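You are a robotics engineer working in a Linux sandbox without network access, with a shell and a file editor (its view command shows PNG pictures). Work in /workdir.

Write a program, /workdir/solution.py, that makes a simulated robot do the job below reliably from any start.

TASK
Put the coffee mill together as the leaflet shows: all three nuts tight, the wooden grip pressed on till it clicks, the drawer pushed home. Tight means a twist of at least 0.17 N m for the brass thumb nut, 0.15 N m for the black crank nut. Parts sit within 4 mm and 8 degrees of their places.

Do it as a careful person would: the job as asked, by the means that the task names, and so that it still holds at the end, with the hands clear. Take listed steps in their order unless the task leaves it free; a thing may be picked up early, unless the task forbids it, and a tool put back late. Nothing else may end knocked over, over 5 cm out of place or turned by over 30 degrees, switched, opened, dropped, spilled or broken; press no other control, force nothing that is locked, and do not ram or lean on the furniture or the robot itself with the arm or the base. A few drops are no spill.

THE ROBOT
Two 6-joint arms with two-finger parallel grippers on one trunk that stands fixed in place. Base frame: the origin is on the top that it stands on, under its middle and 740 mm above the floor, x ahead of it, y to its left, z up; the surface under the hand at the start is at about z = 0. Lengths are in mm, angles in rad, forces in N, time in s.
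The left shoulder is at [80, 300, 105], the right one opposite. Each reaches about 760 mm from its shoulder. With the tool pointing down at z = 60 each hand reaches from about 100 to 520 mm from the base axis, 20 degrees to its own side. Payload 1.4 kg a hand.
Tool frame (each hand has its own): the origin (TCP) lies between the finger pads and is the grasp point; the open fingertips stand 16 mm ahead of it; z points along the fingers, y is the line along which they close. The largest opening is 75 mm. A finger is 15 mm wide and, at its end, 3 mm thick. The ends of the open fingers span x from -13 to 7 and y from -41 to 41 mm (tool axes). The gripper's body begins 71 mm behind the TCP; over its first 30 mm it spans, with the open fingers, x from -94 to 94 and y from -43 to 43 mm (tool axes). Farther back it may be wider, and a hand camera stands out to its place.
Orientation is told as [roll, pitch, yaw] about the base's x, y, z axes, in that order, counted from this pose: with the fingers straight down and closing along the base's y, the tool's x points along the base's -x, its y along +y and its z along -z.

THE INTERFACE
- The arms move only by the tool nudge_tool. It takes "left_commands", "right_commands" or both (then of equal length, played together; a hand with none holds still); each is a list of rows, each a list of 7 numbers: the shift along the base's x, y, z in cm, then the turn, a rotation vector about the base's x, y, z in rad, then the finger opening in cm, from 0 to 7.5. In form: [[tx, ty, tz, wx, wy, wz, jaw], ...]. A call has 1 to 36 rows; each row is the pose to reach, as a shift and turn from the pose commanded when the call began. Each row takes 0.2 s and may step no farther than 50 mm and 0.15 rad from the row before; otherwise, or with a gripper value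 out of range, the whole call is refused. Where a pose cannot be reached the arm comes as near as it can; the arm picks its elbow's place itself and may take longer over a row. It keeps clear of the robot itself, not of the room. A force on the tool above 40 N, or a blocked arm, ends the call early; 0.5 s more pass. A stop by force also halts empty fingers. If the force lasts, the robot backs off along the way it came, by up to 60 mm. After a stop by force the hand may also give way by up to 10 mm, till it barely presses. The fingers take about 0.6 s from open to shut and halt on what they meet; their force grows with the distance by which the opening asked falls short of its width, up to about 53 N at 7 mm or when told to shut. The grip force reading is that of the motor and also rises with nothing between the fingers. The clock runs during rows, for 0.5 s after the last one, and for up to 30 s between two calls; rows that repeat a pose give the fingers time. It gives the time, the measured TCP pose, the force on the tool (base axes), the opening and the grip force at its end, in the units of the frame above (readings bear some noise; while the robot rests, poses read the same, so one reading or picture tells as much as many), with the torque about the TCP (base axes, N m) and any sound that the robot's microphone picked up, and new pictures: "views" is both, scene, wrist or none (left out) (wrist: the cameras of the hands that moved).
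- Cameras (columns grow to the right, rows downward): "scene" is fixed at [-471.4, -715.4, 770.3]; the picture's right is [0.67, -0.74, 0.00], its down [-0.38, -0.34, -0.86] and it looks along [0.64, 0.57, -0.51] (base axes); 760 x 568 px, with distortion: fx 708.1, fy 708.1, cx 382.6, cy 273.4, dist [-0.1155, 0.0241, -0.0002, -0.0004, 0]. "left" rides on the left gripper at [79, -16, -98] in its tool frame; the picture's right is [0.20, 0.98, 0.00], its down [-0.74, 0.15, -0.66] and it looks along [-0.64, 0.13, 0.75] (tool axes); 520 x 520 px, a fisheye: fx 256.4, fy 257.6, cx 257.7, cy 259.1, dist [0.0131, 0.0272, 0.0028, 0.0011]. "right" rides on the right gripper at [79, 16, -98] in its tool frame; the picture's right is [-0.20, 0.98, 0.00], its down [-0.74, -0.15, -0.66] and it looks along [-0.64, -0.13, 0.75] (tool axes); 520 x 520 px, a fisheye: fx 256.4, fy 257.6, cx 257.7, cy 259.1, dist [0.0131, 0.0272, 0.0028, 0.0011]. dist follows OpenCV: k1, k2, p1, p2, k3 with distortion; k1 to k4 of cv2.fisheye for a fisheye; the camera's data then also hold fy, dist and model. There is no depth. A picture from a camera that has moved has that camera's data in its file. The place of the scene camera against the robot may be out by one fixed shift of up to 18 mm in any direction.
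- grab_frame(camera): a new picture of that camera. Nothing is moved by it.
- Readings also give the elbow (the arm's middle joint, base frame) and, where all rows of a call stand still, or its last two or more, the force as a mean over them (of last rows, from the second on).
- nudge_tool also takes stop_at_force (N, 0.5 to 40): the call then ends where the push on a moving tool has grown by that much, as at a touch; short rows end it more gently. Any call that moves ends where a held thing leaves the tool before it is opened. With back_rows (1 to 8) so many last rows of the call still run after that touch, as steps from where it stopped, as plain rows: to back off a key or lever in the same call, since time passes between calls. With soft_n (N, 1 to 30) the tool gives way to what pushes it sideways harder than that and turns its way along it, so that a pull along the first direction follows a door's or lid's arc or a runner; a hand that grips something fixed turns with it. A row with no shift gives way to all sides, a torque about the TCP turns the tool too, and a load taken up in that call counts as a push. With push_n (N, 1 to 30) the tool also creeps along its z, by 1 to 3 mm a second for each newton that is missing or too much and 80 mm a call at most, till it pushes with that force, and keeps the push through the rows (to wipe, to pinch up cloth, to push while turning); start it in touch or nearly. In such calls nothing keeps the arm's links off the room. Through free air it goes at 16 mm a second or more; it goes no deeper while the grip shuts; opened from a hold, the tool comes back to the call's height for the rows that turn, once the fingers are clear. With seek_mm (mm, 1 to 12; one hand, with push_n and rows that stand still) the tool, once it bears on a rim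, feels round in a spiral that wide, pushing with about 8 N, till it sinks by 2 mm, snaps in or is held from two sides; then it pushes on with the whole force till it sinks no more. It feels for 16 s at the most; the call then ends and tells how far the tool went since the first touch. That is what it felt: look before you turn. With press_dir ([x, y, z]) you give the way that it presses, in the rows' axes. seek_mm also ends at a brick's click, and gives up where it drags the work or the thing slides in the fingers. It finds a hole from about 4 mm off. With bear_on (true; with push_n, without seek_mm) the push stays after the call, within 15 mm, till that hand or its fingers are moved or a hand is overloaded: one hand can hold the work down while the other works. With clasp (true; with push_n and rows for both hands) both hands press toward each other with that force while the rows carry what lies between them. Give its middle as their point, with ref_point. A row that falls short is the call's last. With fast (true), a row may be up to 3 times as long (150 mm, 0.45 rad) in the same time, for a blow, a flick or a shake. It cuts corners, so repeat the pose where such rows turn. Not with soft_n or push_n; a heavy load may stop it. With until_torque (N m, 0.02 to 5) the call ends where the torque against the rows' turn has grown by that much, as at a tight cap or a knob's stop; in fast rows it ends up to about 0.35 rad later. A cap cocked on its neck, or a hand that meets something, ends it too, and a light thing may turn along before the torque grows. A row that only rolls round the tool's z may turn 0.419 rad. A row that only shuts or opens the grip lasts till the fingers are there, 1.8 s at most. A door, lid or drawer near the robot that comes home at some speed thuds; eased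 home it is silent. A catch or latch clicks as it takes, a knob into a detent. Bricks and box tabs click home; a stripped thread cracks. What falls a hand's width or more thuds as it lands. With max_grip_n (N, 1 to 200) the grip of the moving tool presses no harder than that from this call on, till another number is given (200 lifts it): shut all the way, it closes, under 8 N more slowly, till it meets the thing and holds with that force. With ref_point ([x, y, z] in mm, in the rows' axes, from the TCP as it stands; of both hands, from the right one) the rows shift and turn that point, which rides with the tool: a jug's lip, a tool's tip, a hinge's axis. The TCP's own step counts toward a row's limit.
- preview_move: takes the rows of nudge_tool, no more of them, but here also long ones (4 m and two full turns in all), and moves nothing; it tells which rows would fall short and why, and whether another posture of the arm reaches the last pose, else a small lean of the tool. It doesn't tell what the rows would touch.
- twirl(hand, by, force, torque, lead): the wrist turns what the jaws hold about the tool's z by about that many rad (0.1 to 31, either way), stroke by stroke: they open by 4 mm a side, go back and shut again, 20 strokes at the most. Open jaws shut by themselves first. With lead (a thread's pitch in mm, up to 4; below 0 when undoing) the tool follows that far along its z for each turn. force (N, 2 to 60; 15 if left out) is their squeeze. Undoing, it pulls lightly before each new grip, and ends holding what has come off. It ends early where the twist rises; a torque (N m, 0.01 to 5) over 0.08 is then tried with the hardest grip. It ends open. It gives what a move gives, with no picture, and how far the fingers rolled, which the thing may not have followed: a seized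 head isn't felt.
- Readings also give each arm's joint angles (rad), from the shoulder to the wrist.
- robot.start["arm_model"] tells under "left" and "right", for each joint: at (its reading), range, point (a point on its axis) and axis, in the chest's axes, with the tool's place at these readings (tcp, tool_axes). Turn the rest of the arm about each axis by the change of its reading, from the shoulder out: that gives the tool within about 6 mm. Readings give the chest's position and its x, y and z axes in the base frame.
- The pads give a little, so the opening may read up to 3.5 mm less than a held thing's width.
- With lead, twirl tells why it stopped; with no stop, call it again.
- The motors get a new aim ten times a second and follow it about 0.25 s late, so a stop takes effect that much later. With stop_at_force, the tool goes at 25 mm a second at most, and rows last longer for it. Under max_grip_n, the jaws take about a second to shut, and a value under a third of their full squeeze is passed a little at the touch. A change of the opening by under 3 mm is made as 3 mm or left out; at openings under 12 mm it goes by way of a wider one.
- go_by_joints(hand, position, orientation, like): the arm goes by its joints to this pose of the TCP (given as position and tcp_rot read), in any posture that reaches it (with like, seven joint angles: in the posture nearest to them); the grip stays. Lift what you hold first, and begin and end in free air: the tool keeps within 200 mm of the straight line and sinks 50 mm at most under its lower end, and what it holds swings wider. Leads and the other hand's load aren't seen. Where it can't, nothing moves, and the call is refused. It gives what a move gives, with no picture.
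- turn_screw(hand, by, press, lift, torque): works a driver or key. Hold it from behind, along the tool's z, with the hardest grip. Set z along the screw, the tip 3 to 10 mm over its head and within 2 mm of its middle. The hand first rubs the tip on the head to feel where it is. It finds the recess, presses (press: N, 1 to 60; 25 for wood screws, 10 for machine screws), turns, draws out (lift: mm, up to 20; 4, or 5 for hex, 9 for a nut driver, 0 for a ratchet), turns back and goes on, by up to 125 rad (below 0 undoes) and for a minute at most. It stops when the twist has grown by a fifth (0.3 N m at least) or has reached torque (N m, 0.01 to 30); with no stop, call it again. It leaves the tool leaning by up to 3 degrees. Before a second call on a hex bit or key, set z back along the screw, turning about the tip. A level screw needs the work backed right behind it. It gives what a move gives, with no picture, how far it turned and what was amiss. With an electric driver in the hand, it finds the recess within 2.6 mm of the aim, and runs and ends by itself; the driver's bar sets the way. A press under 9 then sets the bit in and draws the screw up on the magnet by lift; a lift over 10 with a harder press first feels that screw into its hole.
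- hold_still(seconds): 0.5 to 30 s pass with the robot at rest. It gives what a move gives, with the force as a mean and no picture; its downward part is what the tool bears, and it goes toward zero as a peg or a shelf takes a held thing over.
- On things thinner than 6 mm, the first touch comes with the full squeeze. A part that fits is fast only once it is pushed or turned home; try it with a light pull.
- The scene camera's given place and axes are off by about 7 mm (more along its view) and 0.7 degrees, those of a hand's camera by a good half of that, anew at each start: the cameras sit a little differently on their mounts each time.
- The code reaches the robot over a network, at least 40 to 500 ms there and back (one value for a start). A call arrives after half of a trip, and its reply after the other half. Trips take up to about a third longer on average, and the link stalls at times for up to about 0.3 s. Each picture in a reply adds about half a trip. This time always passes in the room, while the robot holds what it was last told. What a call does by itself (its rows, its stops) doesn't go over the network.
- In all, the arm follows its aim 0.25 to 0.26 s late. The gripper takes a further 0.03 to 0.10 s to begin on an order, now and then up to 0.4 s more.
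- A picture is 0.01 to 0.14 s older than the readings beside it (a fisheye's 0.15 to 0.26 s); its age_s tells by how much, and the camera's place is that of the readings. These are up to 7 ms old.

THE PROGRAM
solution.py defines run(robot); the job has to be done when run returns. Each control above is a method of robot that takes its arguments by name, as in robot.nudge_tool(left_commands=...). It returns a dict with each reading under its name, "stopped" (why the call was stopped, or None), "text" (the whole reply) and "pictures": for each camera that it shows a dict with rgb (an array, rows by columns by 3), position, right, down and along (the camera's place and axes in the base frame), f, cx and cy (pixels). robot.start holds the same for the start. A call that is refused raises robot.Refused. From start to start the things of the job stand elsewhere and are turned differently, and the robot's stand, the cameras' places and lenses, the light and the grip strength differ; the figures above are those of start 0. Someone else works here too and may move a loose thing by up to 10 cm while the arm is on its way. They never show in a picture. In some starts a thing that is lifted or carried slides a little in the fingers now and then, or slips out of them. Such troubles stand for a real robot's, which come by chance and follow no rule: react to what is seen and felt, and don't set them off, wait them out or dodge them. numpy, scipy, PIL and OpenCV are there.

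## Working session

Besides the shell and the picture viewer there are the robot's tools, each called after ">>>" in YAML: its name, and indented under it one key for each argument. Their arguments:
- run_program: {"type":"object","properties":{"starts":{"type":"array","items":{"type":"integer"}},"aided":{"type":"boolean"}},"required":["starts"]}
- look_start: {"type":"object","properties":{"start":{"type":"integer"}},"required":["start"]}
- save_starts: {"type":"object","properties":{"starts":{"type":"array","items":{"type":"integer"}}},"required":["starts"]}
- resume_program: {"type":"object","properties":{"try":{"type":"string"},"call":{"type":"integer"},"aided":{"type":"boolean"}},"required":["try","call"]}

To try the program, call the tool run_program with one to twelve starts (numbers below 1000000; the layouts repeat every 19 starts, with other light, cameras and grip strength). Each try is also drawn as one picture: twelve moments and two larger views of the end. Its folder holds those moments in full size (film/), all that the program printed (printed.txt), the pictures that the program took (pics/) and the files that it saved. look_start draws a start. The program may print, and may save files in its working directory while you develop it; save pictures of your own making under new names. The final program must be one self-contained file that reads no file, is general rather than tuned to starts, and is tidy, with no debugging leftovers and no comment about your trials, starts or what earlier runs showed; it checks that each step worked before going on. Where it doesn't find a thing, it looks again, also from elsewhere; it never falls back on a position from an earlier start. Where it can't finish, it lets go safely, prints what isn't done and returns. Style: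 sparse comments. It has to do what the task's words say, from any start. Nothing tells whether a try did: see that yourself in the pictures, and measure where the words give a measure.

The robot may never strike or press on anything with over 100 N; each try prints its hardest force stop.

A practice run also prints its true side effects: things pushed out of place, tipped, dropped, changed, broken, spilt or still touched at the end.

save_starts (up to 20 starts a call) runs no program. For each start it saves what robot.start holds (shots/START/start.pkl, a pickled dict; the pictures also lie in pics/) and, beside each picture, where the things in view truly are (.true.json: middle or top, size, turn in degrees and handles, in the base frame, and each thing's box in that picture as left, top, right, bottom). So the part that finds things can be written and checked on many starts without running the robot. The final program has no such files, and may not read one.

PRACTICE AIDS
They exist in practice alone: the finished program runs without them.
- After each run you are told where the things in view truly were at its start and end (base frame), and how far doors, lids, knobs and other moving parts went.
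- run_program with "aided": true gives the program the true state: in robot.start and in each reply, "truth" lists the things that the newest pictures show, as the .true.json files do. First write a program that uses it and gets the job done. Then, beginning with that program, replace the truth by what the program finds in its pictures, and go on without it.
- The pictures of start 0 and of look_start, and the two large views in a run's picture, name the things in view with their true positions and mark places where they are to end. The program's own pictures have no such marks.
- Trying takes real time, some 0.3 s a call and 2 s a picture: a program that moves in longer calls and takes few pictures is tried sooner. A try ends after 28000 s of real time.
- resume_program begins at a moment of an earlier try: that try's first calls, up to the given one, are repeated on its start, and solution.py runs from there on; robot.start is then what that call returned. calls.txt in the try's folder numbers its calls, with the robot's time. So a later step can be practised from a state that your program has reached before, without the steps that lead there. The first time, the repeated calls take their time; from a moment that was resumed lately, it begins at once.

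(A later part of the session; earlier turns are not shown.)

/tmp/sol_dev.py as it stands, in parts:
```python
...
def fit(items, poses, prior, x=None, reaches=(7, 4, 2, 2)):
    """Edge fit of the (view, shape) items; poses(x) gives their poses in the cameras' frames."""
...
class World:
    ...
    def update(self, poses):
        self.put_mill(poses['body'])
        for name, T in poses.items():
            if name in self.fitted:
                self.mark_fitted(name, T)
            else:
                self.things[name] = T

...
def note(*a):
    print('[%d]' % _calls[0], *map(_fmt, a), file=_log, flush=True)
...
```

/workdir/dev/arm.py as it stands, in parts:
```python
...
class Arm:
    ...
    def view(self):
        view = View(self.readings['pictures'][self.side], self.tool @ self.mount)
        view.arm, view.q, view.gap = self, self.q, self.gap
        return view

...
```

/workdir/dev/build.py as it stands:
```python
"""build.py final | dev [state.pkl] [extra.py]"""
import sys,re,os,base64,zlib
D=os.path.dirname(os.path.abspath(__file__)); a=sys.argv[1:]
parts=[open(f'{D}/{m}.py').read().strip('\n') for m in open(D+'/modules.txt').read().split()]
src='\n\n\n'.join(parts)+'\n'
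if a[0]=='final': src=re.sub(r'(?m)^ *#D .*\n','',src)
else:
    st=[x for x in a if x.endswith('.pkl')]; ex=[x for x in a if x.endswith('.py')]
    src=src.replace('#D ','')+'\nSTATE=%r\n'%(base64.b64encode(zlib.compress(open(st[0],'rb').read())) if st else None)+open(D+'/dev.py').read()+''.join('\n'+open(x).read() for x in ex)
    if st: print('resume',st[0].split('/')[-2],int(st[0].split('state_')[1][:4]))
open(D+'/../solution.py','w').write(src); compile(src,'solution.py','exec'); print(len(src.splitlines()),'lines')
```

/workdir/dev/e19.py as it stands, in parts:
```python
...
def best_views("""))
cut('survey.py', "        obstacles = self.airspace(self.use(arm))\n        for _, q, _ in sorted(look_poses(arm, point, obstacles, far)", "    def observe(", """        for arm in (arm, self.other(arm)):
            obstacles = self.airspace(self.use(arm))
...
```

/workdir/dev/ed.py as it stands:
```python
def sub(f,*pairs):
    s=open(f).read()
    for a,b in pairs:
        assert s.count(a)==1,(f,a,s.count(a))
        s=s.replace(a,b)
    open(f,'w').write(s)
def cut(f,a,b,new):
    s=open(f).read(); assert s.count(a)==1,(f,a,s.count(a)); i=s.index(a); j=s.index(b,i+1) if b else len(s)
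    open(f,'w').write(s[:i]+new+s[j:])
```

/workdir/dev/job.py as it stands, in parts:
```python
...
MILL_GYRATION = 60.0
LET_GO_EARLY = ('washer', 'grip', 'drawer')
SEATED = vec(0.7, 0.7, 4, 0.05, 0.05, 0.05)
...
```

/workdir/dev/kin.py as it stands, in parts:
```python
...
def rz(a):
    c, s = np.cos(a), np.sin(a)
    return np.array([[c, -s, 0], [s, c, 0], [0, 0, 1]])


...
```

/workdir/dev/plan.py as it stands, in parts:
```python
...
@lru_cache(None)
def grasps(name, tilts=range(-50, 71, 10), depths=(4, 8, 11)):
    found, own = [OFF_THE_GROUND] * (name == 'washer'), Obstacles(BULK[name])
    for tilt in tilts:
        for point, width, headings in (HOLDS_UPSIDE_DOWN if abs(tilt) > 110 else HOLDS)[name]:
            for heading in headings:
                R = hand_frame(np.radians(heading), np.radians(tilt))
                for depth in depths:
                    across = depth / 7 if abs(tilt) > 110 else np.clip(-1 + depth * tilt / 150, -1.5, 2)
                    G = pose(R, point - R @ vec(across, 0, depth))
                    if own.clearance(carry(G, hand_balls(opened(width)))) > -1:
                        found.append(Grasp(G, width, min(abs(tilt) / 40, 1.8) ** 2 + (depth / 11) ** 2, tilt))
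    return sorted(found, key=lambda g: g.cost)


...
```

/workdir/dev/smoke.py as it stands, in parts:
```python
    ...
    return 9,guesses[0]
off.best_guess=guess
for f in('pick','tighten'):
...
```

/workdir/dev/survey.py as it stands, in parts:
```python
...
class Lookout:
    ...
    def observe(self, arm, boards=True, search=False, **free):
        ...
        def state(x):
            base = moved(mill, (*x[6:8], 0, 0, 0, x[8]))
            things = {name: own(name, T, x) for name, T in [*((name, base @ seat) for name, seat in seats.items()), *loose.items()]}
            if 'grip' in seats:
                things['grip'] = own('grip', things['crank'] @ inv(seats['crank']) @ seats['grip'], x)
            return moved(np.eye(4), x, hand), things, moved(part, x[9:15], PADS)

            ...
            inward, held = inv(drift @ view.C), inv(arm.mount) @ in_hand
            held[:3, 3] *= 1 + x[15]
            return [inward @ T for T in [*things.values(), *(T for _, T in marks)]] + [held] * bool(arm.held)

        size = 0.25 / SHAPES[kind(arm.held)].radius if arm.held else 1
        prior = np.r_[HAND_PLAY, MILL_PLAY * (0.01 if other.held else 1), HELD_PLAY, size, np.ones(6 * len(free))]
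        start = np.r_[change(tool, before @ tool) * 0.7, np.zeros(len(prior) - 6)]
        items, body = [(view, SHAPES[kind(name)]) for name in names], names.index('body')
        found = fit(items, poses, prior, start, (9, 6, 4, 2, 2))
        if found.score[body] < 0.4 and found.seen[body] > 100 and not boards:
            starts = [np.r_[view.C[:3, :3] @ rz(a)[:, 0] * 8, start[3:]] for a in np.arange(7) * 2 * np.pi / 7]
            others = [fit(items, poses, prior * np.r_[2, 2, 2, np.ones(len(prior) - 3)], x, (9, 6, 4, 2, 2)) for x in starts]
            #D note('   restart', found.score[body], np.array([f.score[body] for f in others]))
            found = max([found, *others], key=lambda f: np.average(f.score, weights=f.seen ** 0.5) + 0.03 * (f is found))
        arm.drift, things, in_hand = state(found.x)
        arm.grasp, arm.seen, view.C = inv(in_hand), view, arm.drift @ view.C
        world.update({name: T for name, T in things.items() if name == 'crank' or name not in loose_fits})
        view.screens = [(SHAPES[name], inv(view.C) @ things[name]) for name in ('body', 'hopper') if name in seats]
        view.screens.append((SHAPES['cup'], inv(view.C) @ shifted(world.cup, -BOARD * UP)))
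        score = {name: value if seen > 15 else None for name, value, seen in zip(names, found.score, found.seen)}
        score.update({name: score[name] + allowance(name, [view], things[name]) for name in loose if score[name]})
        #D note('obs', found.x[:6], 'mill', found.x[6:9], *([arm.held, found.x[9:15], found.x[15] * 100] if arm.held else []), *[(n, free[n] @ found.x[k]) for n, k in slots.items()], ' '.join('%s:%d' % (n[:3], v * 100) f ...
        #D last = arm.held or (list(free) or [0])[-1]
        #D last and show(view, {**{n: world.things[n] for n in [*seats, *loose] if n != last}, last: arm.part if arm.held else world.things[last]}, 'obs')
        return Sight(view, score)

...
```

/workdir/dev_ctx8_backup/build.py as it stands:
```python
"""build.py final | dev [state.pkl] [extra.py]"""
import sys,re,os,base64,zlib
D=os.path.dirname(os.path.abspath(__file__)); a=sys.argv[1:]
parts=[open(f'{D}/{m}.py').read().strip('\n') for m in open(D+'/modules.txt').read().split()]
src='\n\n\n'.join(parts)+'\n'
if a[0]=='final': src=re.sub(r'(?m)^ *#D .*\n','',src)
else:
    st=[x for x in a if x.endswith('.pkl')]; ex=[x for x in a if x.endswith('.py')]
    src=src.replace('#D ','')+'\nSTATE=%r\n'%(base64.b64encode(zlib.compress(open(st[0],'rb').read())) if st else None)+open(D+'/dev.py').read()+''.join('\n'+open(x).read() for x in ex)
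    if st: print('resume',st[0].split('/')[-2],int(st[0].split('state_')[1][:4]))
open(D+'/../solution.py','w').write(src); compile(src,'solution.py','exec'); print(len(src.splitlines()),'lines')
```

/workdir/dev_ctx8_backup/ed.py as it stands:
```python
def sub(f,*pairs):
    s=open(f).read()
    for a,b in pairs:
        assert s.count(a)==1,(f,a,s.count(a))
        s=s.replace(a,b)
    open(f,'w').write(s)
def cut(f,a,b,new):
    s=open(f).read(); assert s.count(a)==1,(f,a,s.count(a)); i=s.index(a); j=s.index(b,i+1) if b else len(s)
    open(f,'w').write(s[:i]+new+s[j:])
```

```bash
cd /workdir/dev; cat /tmp/p0.txt /tmp/p1.txt | awk '{l=$1; $1=""; if(l!=p) printf "\n%s:", l; p=l; printf "%s;", $0}' | sed 's/ tilt / /g; s/ [0-9]*s;/;/g' | cut -c1-420
```

```text
 ring l 2.8 10/10; spindle l 1.7 20/19; hopper l 1.7 29/29; nut1 r 4.5 10/10; nut2 l 4.6 21/19; bush r>90(104)@[285 179] l>0(13)@[315 194] l 5.3 19/19; cover r 2.8 30/29; crank l 5.9 38/40; washer r 3.4 29/29; cap r 5.6 29/29; grip r 3.6 28/50; drawer l 2.1 0/0;
1: ring l 5.5 10/10; spindle l 2.7 20/19; hopper l 2.3 30/29; nut1 l>90(104)@[300 309] l>0(14)@[405 399] l 4.1 10/10; nut2 l 4.6 20/19; bush l 6.6 20/19; cover l 2.7 20/19; crank l 5.1 12/19; washer r 3.7 29/29; cap r>96(96)@[195 -80] l>0(14)@[195 -80] l 5.3 29/29; grip r 3.7 28/50; drawer l>0(0)@[390 429] l 1.4 0/0;
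2: ring l 3.1 0/0; spindle l 1.7 20/19; hopper l 2.5 30/29; nut1 l 5.5 4/0; nut2 l 4.9 19/19; bush l 6.9 21/19; cover l 2.6 20/19; crank r 14.0 35/40; washer r 3.3 30/29; cap l>0(0)@[210 -80] l 5.2 29/29; grip l 4.9 26/50; drawer l>0(0)@[315 414] l 1.7 0/0;
3: ring l 3.0 9/10; spindle l 1.8 19/19; hopper l 1.8 20/19; nut1 l 4.6 7/10; nut2 l 5.2 20/19; bush l 7.0 22/19; cover r 2.8 30/29; crank r 8.9 40/40; washer r 3.3 30/29; cap r 6.5 39/40; grip r 3.1 17/40; drawer l 3.8 2/10;
4: ring l 4.5 22/0; spindle l 1.5 20/19; hopper l 2.4 24/29; nut1 l 5.0 8/10; nut2 l 4.3 20/19; bush l 4.1 9/10; cover l 2.7 20/19; crank l 3.8 16/19; washer r 3.6 39/40; cap l 6.2 30/29; grip l 5.0 8/50; drawer l 2.6 10/10;
5: ring l 2.9 10/10; spindle l 1.6 20/19; hopper l 2.0 30/29; nut1 l 4.9 19/19; nut2 l 4.8 20/19; bush FAIL no hand can bring the bush to its place; cover r 3.0 30/29; crank r>0(0)@[165 -83] l 4.5 29/29; washer r 3.4 39/40; cap r 6.6 40/40; grip r 4.9 9/70; drawer l 1.7 12/10;
6: ring l 2.8 9/10; spindle l 1.7 20/19; hopper l 2.3 30/29; nut1 l 4.7 10/10; nut2 r 6.3 20/19; bush l 7.2 19/19; cover r 2.8 29/29; crank l 4.9 25/29; washer r 3.3 30/29; cap r>96(102)@[ 225 -117] l>0(7)@[ 210 -117] l 5.4 29/29; grip r>78(77)@[ 225 -132] r 3.7 28/50; drawer l 2.4 10/10;
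7: ring l 4.4 4/19; spindle l 1.5 20/19; hopper l 2.3 30/29; nut1 l 4.0 9/10; nut2 l 4.6 19/19; bush l>90(62)@[180 -47] l>90(90)@[150 102] r>0(14)@[150 117] l 5.6 19/19; cover l 2.7 20/19; crank l 4.0 20/19; washer r 3.6 40/40; cap r 7.0 48/50; grip r 2.2 30/29; drawer l 4.6 29/29;
8: ring l 2.8 9/10; spindle l 1.6 20/19; hopper l 2.0 24/29; nut1 l 4.4 10/10; nut2 r>90(89)@[180 -66] l>0(14)@[165 -66] l 4.3 19/19; bush l 9.4 19/19; cover r 2.9 30/29; crank l 4.6 29/29; washer r 3.4 30/29; cap r 6.0 41/40; grip r 4.3 28/50; drawer l 2.8 10/10;
9: ring l 5.6 10/10; spindle l 2.7 20/19; hopper l 2.3 20/19; nut1 l 4.0 9/10; nut2 r 7.5 17/19; bush l>0(0)@[300 294] l 7.5 19/19; cover l 2.7 19/19; crank r 7.8 40/40; washer r 3.6 30/29; cap r 5.7 41/40;
10: ring l 2.8 9/10; spindle l 1.5 20/19; hopper l 2.7 25/29; nut1 r 5.1 9/10; nut2 r 7.1 36/40; bush r>0(0)@[ 150 -127] l 7.4 19/19; cover r 2.8 30/29; crank r 6.5 39/40; washer r 3.2 30/29; cap r 6.0 29/29; grip r 2.0 30/29; drawer l 1.9 0/0;
11: ring l 2.8 9/10; spindle l 1.8 20/19; hopper l 1.8 29/29; nut1 l 4.4 6/10; nut2 l 6.7 27/29; bush l 7.0 21/19; cover l 2.7 19/19; crank r 8.4 40/40; washer r 3.3 30/29; cap r 5.5 37/40; grip r 4.5 27/50; drawer l 1.7 0/0;
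12: ring l 2.7 10/10; spindle l 1.6 21/19; hopper l 2.4 23/29; nut1 l 4.2 10/10; nut2 l 4.6 19/19; bush l 7.4 20/19; cover l 2.8 20/19; crank l 3.9 12/19; washer r 3.7 40/40; cap l 5.7 30/29; grip r 2.0 28/29;
mill: pushed left [ 0.18 -14. 0. ] 34.37746770784939;
12: drawer l>0(0)@[315 466] l 3.3 19/19;
13: ring l 2.9 10/10; spindle l 1.5 20/19; hopper l 2.3 29/29; nut1 r 7.3 41/40; nut2 l 6.0 30/29; bush l 8.2 20/19; cover l 2.8 19/19; crank r 8.6 42/40; washer r 3.5 39/40; cap r>0(14)@[195 -62] l 5.3 40/40; grip r>0(14)@[ 195 -137] r 2.1 29/29; drawer l 3.4 9/10;
14: ring l 3.7 0/0; spindle l 1.7 20/19; hopper l 2.9 23/29; nut1 r>90(97)@[ 210 -188] l>0(6)@[ 210 -188] r 5.3 19/19; nut2 l 4.6 20/19; bush l 6.4 20/19; cover r 2.8 30/29; crank l 4.8 19/19; washer r 3.3 30/29; cap l>96(96)@[ 285 -143] r>0(7)@[ 240 -143] l 5.7 29/29; grip r>78(78)@[ 225 -128] r 3.8 28/50; drawer l 2.3 0/0;
15: ring l 3.3 9/10; spindle l 1.8 30/29; hopper l 2.4 29/29; nut1 r 5.1 19/19; nut2 r 5.0 19/19; bush FAIL no hand can bring the bush to its place; cover r 2.8 29/29; crank r 8.7 39/40; washer r 3.1 30/29; cap r>96(103)@[ 270 -169] r>0(6)@[ 270 -169] r 5.7 40/40; grip r 2.7 39/40;
mill: pushed right [-13.55 3.5 0. ] 34.37746770784939;
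15: drawer l>0(0)@[165 100] r 1.8 19/19;
16: ring l 3.1 10/10; spindle l 1.7 20/19; hopper l 2.1 30/29; nut1 l 4.3 9/10; nut2 l>90(89)@[360 293] l>0(14)@[360 293] l 4.4 19/19; bush FAIL no hand can bring the bush to its place; cover r 2.9 30/29; crank l 4.4 30/29; washer r 3.3 29/29; cap r 6.1 39/40; grip l>78(77)@[360 293] l 5.2 28/50; drawer l 3.9 10/10;
17: ring l 2.9 9/10; spindle l 1.6 20/19; hopper l 1.9 30/29; nut1 r 4.4 20/19; nut2 l 4.7 20/19; bush r 6.6 19/19; cover r 2.8 30/29; crank l 4.9 30/29; washer r 3.3 30/29; cap r 5.9 29/29; grip r>78(78)@[ 240 -144] r 3.7 27/50; drawer l 1.6 0/0;
18: ring l 2.7 9/10; spindle l 1.5 20/19; hopper l 1.7 30/29; nut1 l 6.6 29/29; nut2 l 4.0 10/10; bush l 8.5 19/19; cover l 3.2 19/19; crank l 5.0 26/29; washer r 3.5 29/29; cap r 6.0 39/40; grip r>0(14)@[ 270 -100] l 2.0 29/29; drawer l 3.7 9/10;
```

```bash
cd /workdir/dev; sed -i "s/LET_GO_EARLY = ('washer', 'grip', 'drawer')/LET_GO_EARLY = ('bush', 'washer', 'grip', 'drawer')/" job.py; (./py t22.py bush $(seq 0 18) > /tmp/p0.txt 2>&1 &); sed -i 's/^off.best_guess=guess/off.best_guess=guess; off.colour_fit=lambda *a:1/' smoke.py; timeout 500 ./py smoke.py 5 2>&1 | tail -20; cat /tmp/p0.txt
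```

```text
put_on ring ok 13 6s; put_on spindle ok 28 7s; put_on hopper ok 52 5s; screw_on_nut nut1 ok 85 17s; screw_on_nut nut2 ok 144 18s; put_on bush ok 166 13s; put_on cover ok 181 10s; put_on_crank ok 214 19s; put_on washer ok 227 3s; screw_on_cap ok 272 12s; press_on_grip ok 296 3s; point_crank ok 303 1s; close_drawer ok 327 9s; withdraw ok 329 0s; 
0 bush r>90(104)@[285 179] l 5.5 tilt 19/70 21s
1 bush l 2.5 tilt 19/19 6s
2 bush r 2.6 tilt 31/29 7s
3 bush l 3.1 tilt 21/19 7s
4 bush l 2.5 tilt 19/19 4s
5 bush r 3.1 tilt 30/29 4s
6 bush l 2.3 tilt 19/19 5s
7 bush l>90(62)@[180 -47] l>90(90)@[150 102] l 5.9 tilt 20/70 37s
8 bush r 2.9 tilt 30/29 3s
9 bush r 3.1 tilt 29/29 2s
10 bush r 2.5 tilt 28/29 3s
11 bush r 2.5 tilt 31/29 3s
12 bush l 2.4 tilt 19/19 4s
13 bush l 2.5 tilt 18/19 6s
14 bush r 2.5 tilt 30/29 5s
15 bush r 4.9 tilt 8/70 0s
16 bush r 2.7 tilt 30/29 4s
  mill pushed right [-5.32 27.49  0.  ] 59.133674949658484
9 drawer l>0(0)@[180 -80] r 2.3 tilt 19/19 7s
```

```bash
cd /workdir/dev; sed -i 's/def grasps(name, tilts=range(-50, 71, 10)/def grasps(name, tilts=range(-50, 51, 10)/' plan.py; OBS=1 ./lg 044_start148 260 597 599 | cut -c1-260; cat t48.py; ./py t48.py 044_start148 599 617
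```

```text
[597] gripped grip 27 28.80 [ 1.43 -0.31 0.38][-0. -0.3 -0.4]
[597] obs [3.11 0.8 3.27][ 0.5 0.1 -0.2] mill [0. 0. 0.] (crank [0. 0. 0.][0. 0. 0.]) (grip [ 0.44 1.59 -0.09][0.2 0.1 0.1]) gri:65 boa:81
[597] in hand [ 2.92 -0.03 0.49][-0.4 0.7 -0.8] -1.08
[599] slipped 0.69 0.74 [0.76] [ 1.49 -0.9 -2.71][ 0.2 0.8 -0.7]
[599] obs [1.74 0.19 1.27][ 0.4 0.3 -0.1] mill [-3.92 -0.44 0.03] grip [ 0.3 -0.81 -0.49][ 0.4 0.2 -1. ] -1.56 (crank [-0.15 1.75 0.14][ 0.7 -0.8 -3. ]) hop:18 nut:12 cov:15 cra:20 cap:12 bod:9 gri:74
[599] at mill 0.10
[599] TROUBLE the mill is no longer where it was seen
[599] ---- checkpoint trouble
"""full overlay of a run's fit: t48 RUN call.."""
from rp import *
run='../runs/'+sys.argv[1]; ims=[]
for call in map(int,sys.argv[2:]):
    job=load_job([f for f in sorted(glob.glob(run+'/state_*.pkl')) if int(f.split('state_')[1][:4])<=call][-1])
    v=view_at(job,run,call); w=job.world
    ims.append(draw(v,[(SHAPES[kind(n)],T) for n,T in v.things.items()]+[(SHAPES['board'],T) for T in w.boards],size=1000,gamma=0.7)[280:])
cv2.imwrite('/tmp/a.png',np.vstack([np.hstack(ims[k:k+2]) for k in range(0,len(ims),2)]))
```

View /tmp/a.png

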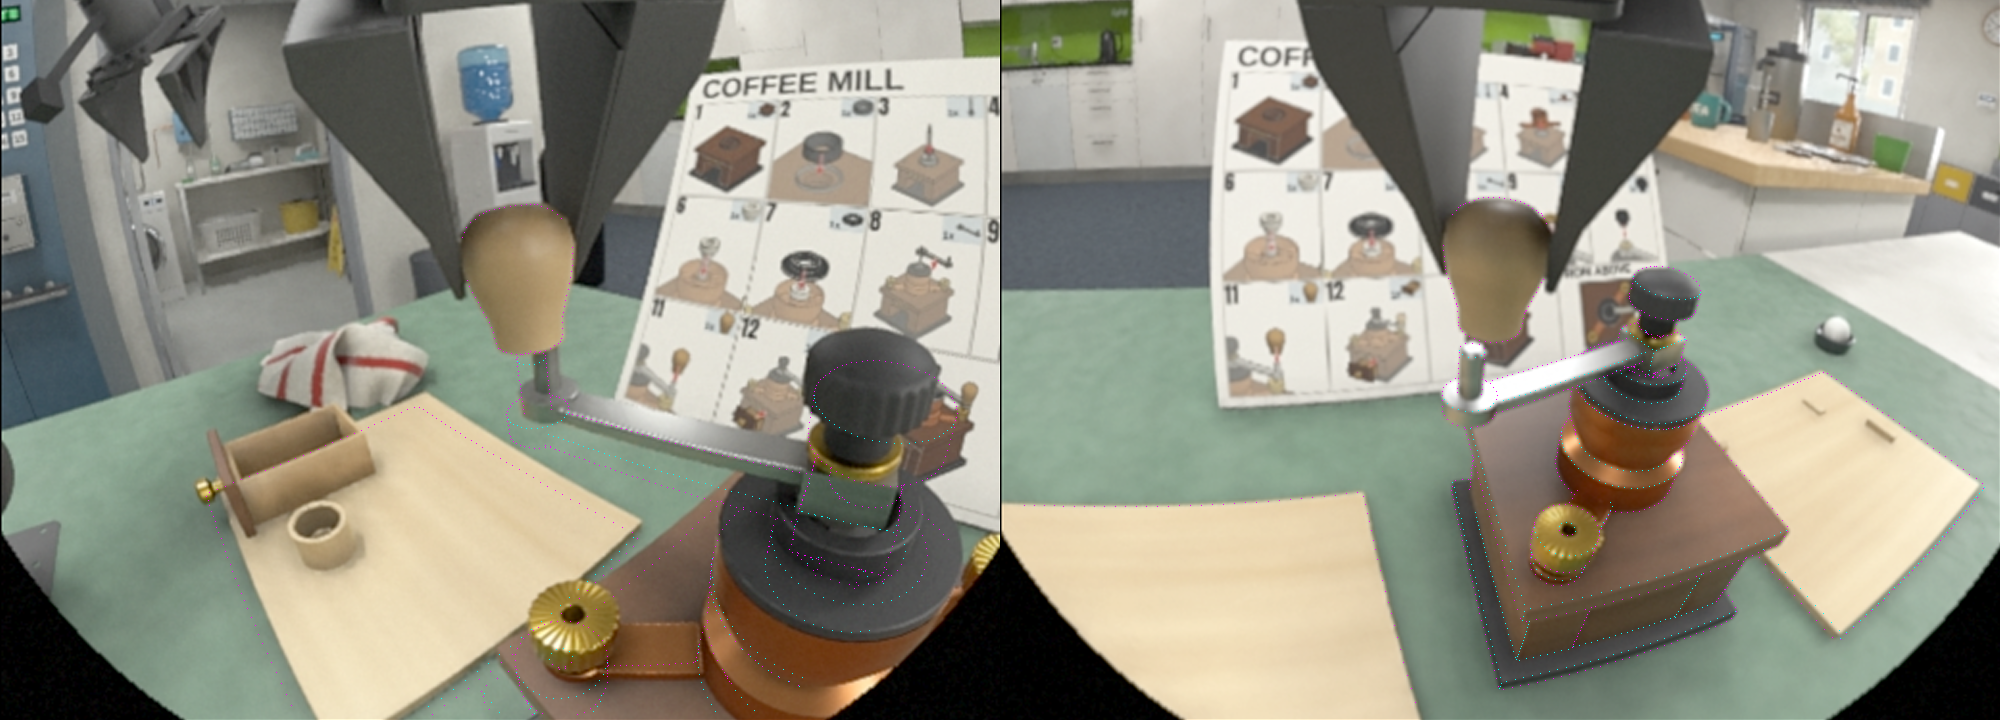

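```bash
cd /workdir/dev; cat > e21.py <<'EOF'
from ed import *
cut('survey.py', "        found = fit(items, poses, prior, start, (9, 6, 4, 2, 2))", "        arm.drift, things, in_hand = state(found.x)", """
        def rating(f):
            return np.average(f.score[:len(seats)], weights=f.seen[:len(seats)] ** 0.5 + 1e-6)

        def body_score(f):
            return f.score[body] if f.seen[body] > 100 else rating(f)

        found = fit(items, poses, prior, start, (9, 6, 4, 2, 2))
        for far, enough in ((8, 0.4), (15, 0.27)):
            if body_score(found) < enough and found.seen[:len(seats)].sum() > 100 and not boards:
                starts = [np.r_[view.C[:3, :3] @ rz(a)[:, 0] * far, start[3:]] for a in np.arange(far - 1) * 2 * np.pi / (far - 1)]
                others = [fit(items, poses, prior * np.r_[2, 2, 2, np.ones(len(prior) - 3)], x, (9, 6, 4, 2, 2)) for x in starts]
                #D note('   restart', body_score(found), np.array([body_score(f) for f in others]))
                found = max([found, *others], key=lambda f: rating(f) + 0.03 * (f is found))
""")
sub('survey.py', ("""        score.update({name: score[name] + allowance""", """        score['body'] = body_score(found) if found.seen[:len(seats)].sum() > 15 else None
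        score.update({name: score[name] + allowance"""))
EOF
python e21.py; cat t49.py
```

```text
"""replay observe at the mill: t49 RUN step.. ; prints mean scores"""
from rp import *
import io,contextlib
for r in sys.argv[1].split(','):
  run='../runs/'+r; L=open(run+'/log.txt').read().splitlines()
  S={c:(side,rd) for c,side,rd in shots(run)}
  marks=[(int(l[1:l.index(']')]),int(l.split()[2])) for l in L if '=====' in l]+[(10**6,99)]
  for (a,k),(b,_) in zip(marks,marks[1:]):
    if str(k) not in sys.argv[2].split(','): continue
    calls=sorted({int(l[1:l.index(']')]) for l in L if a<int(l[1:l.index(']')] if l[0]=='[' else 0)<=b and ('  at [' in l or 'at mill' in l)})[:int(sys.argv[3])]
    for call in calls:
        if not os.path.exists(f'{run}/o{call:04d}_obs.pkl'): continue
        job=load_job(glob.glob(run+'/state_*step%d.pkl'%k)[0]); w=job.world
        side,q,gap,C,mount,things,held=pickle.load(open(f'{run}/o{call:04d}_obs.pkl','rb'))
        if not held: continue
        arm=job.arms[side=='left']; job.readings.update(S[call][1]()); arm.fresh=True; arm.mount=mount
        w.put_mill(things['body']); w.things.pop(held,None)
        arm.drift=np.eye(4); arm.held=held; arm.anchor=arm.grasp=inv(things[held])@C@inv(mount); arm.drift=C@inv(mount)@inv(arm.tool)
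        o0=job.offset(arm); t=time.time(); s=job.observe(arm,False).score
        tr=[l for l in L if l.startswith('[%d]    at '%call)]
        print(r[-3:],call,held,'was',o0,'now',job.offset(arm),' '.join('%s:%d'%(n[:3],100*v) for n,v in s.items() if v),'| old',[l for l in L if l.startswith('[%d] obs'%call)][0].split('bod:')[-1][:2],'%.1fs'%(time.time()-t))
```

```bash
cd /workdir/dev; NOTE= ./py t49.py 044_start148 11 2; ./py t49.py 044_start146 8 1; python build.py dev; cd ..; python -c "import solution"
```

```text
148 599 grip was [14.16  3.96 23.97] now [ 2.62 -2.26 21.2 ] hop:47 nut:41 cov:30 cra:22 cap:51 bod:37 gri:74 | old 9  2.5s
148 617 grip was [ 2.47  1.73 29.95] now [-1.7   1.59 24.63] hop:57 nut:53 cov:46 cra:29 cap:40 bod:58 gri:62 | old 59 0.4s
146 362 crank was [-2.27 -6.   35.83] now [-6.11 -7.19 26.4 ] hop:42 nut:44 nut:45 cov:47 bod:49 cra:23 | old 30 4.3s
2896 lines
```

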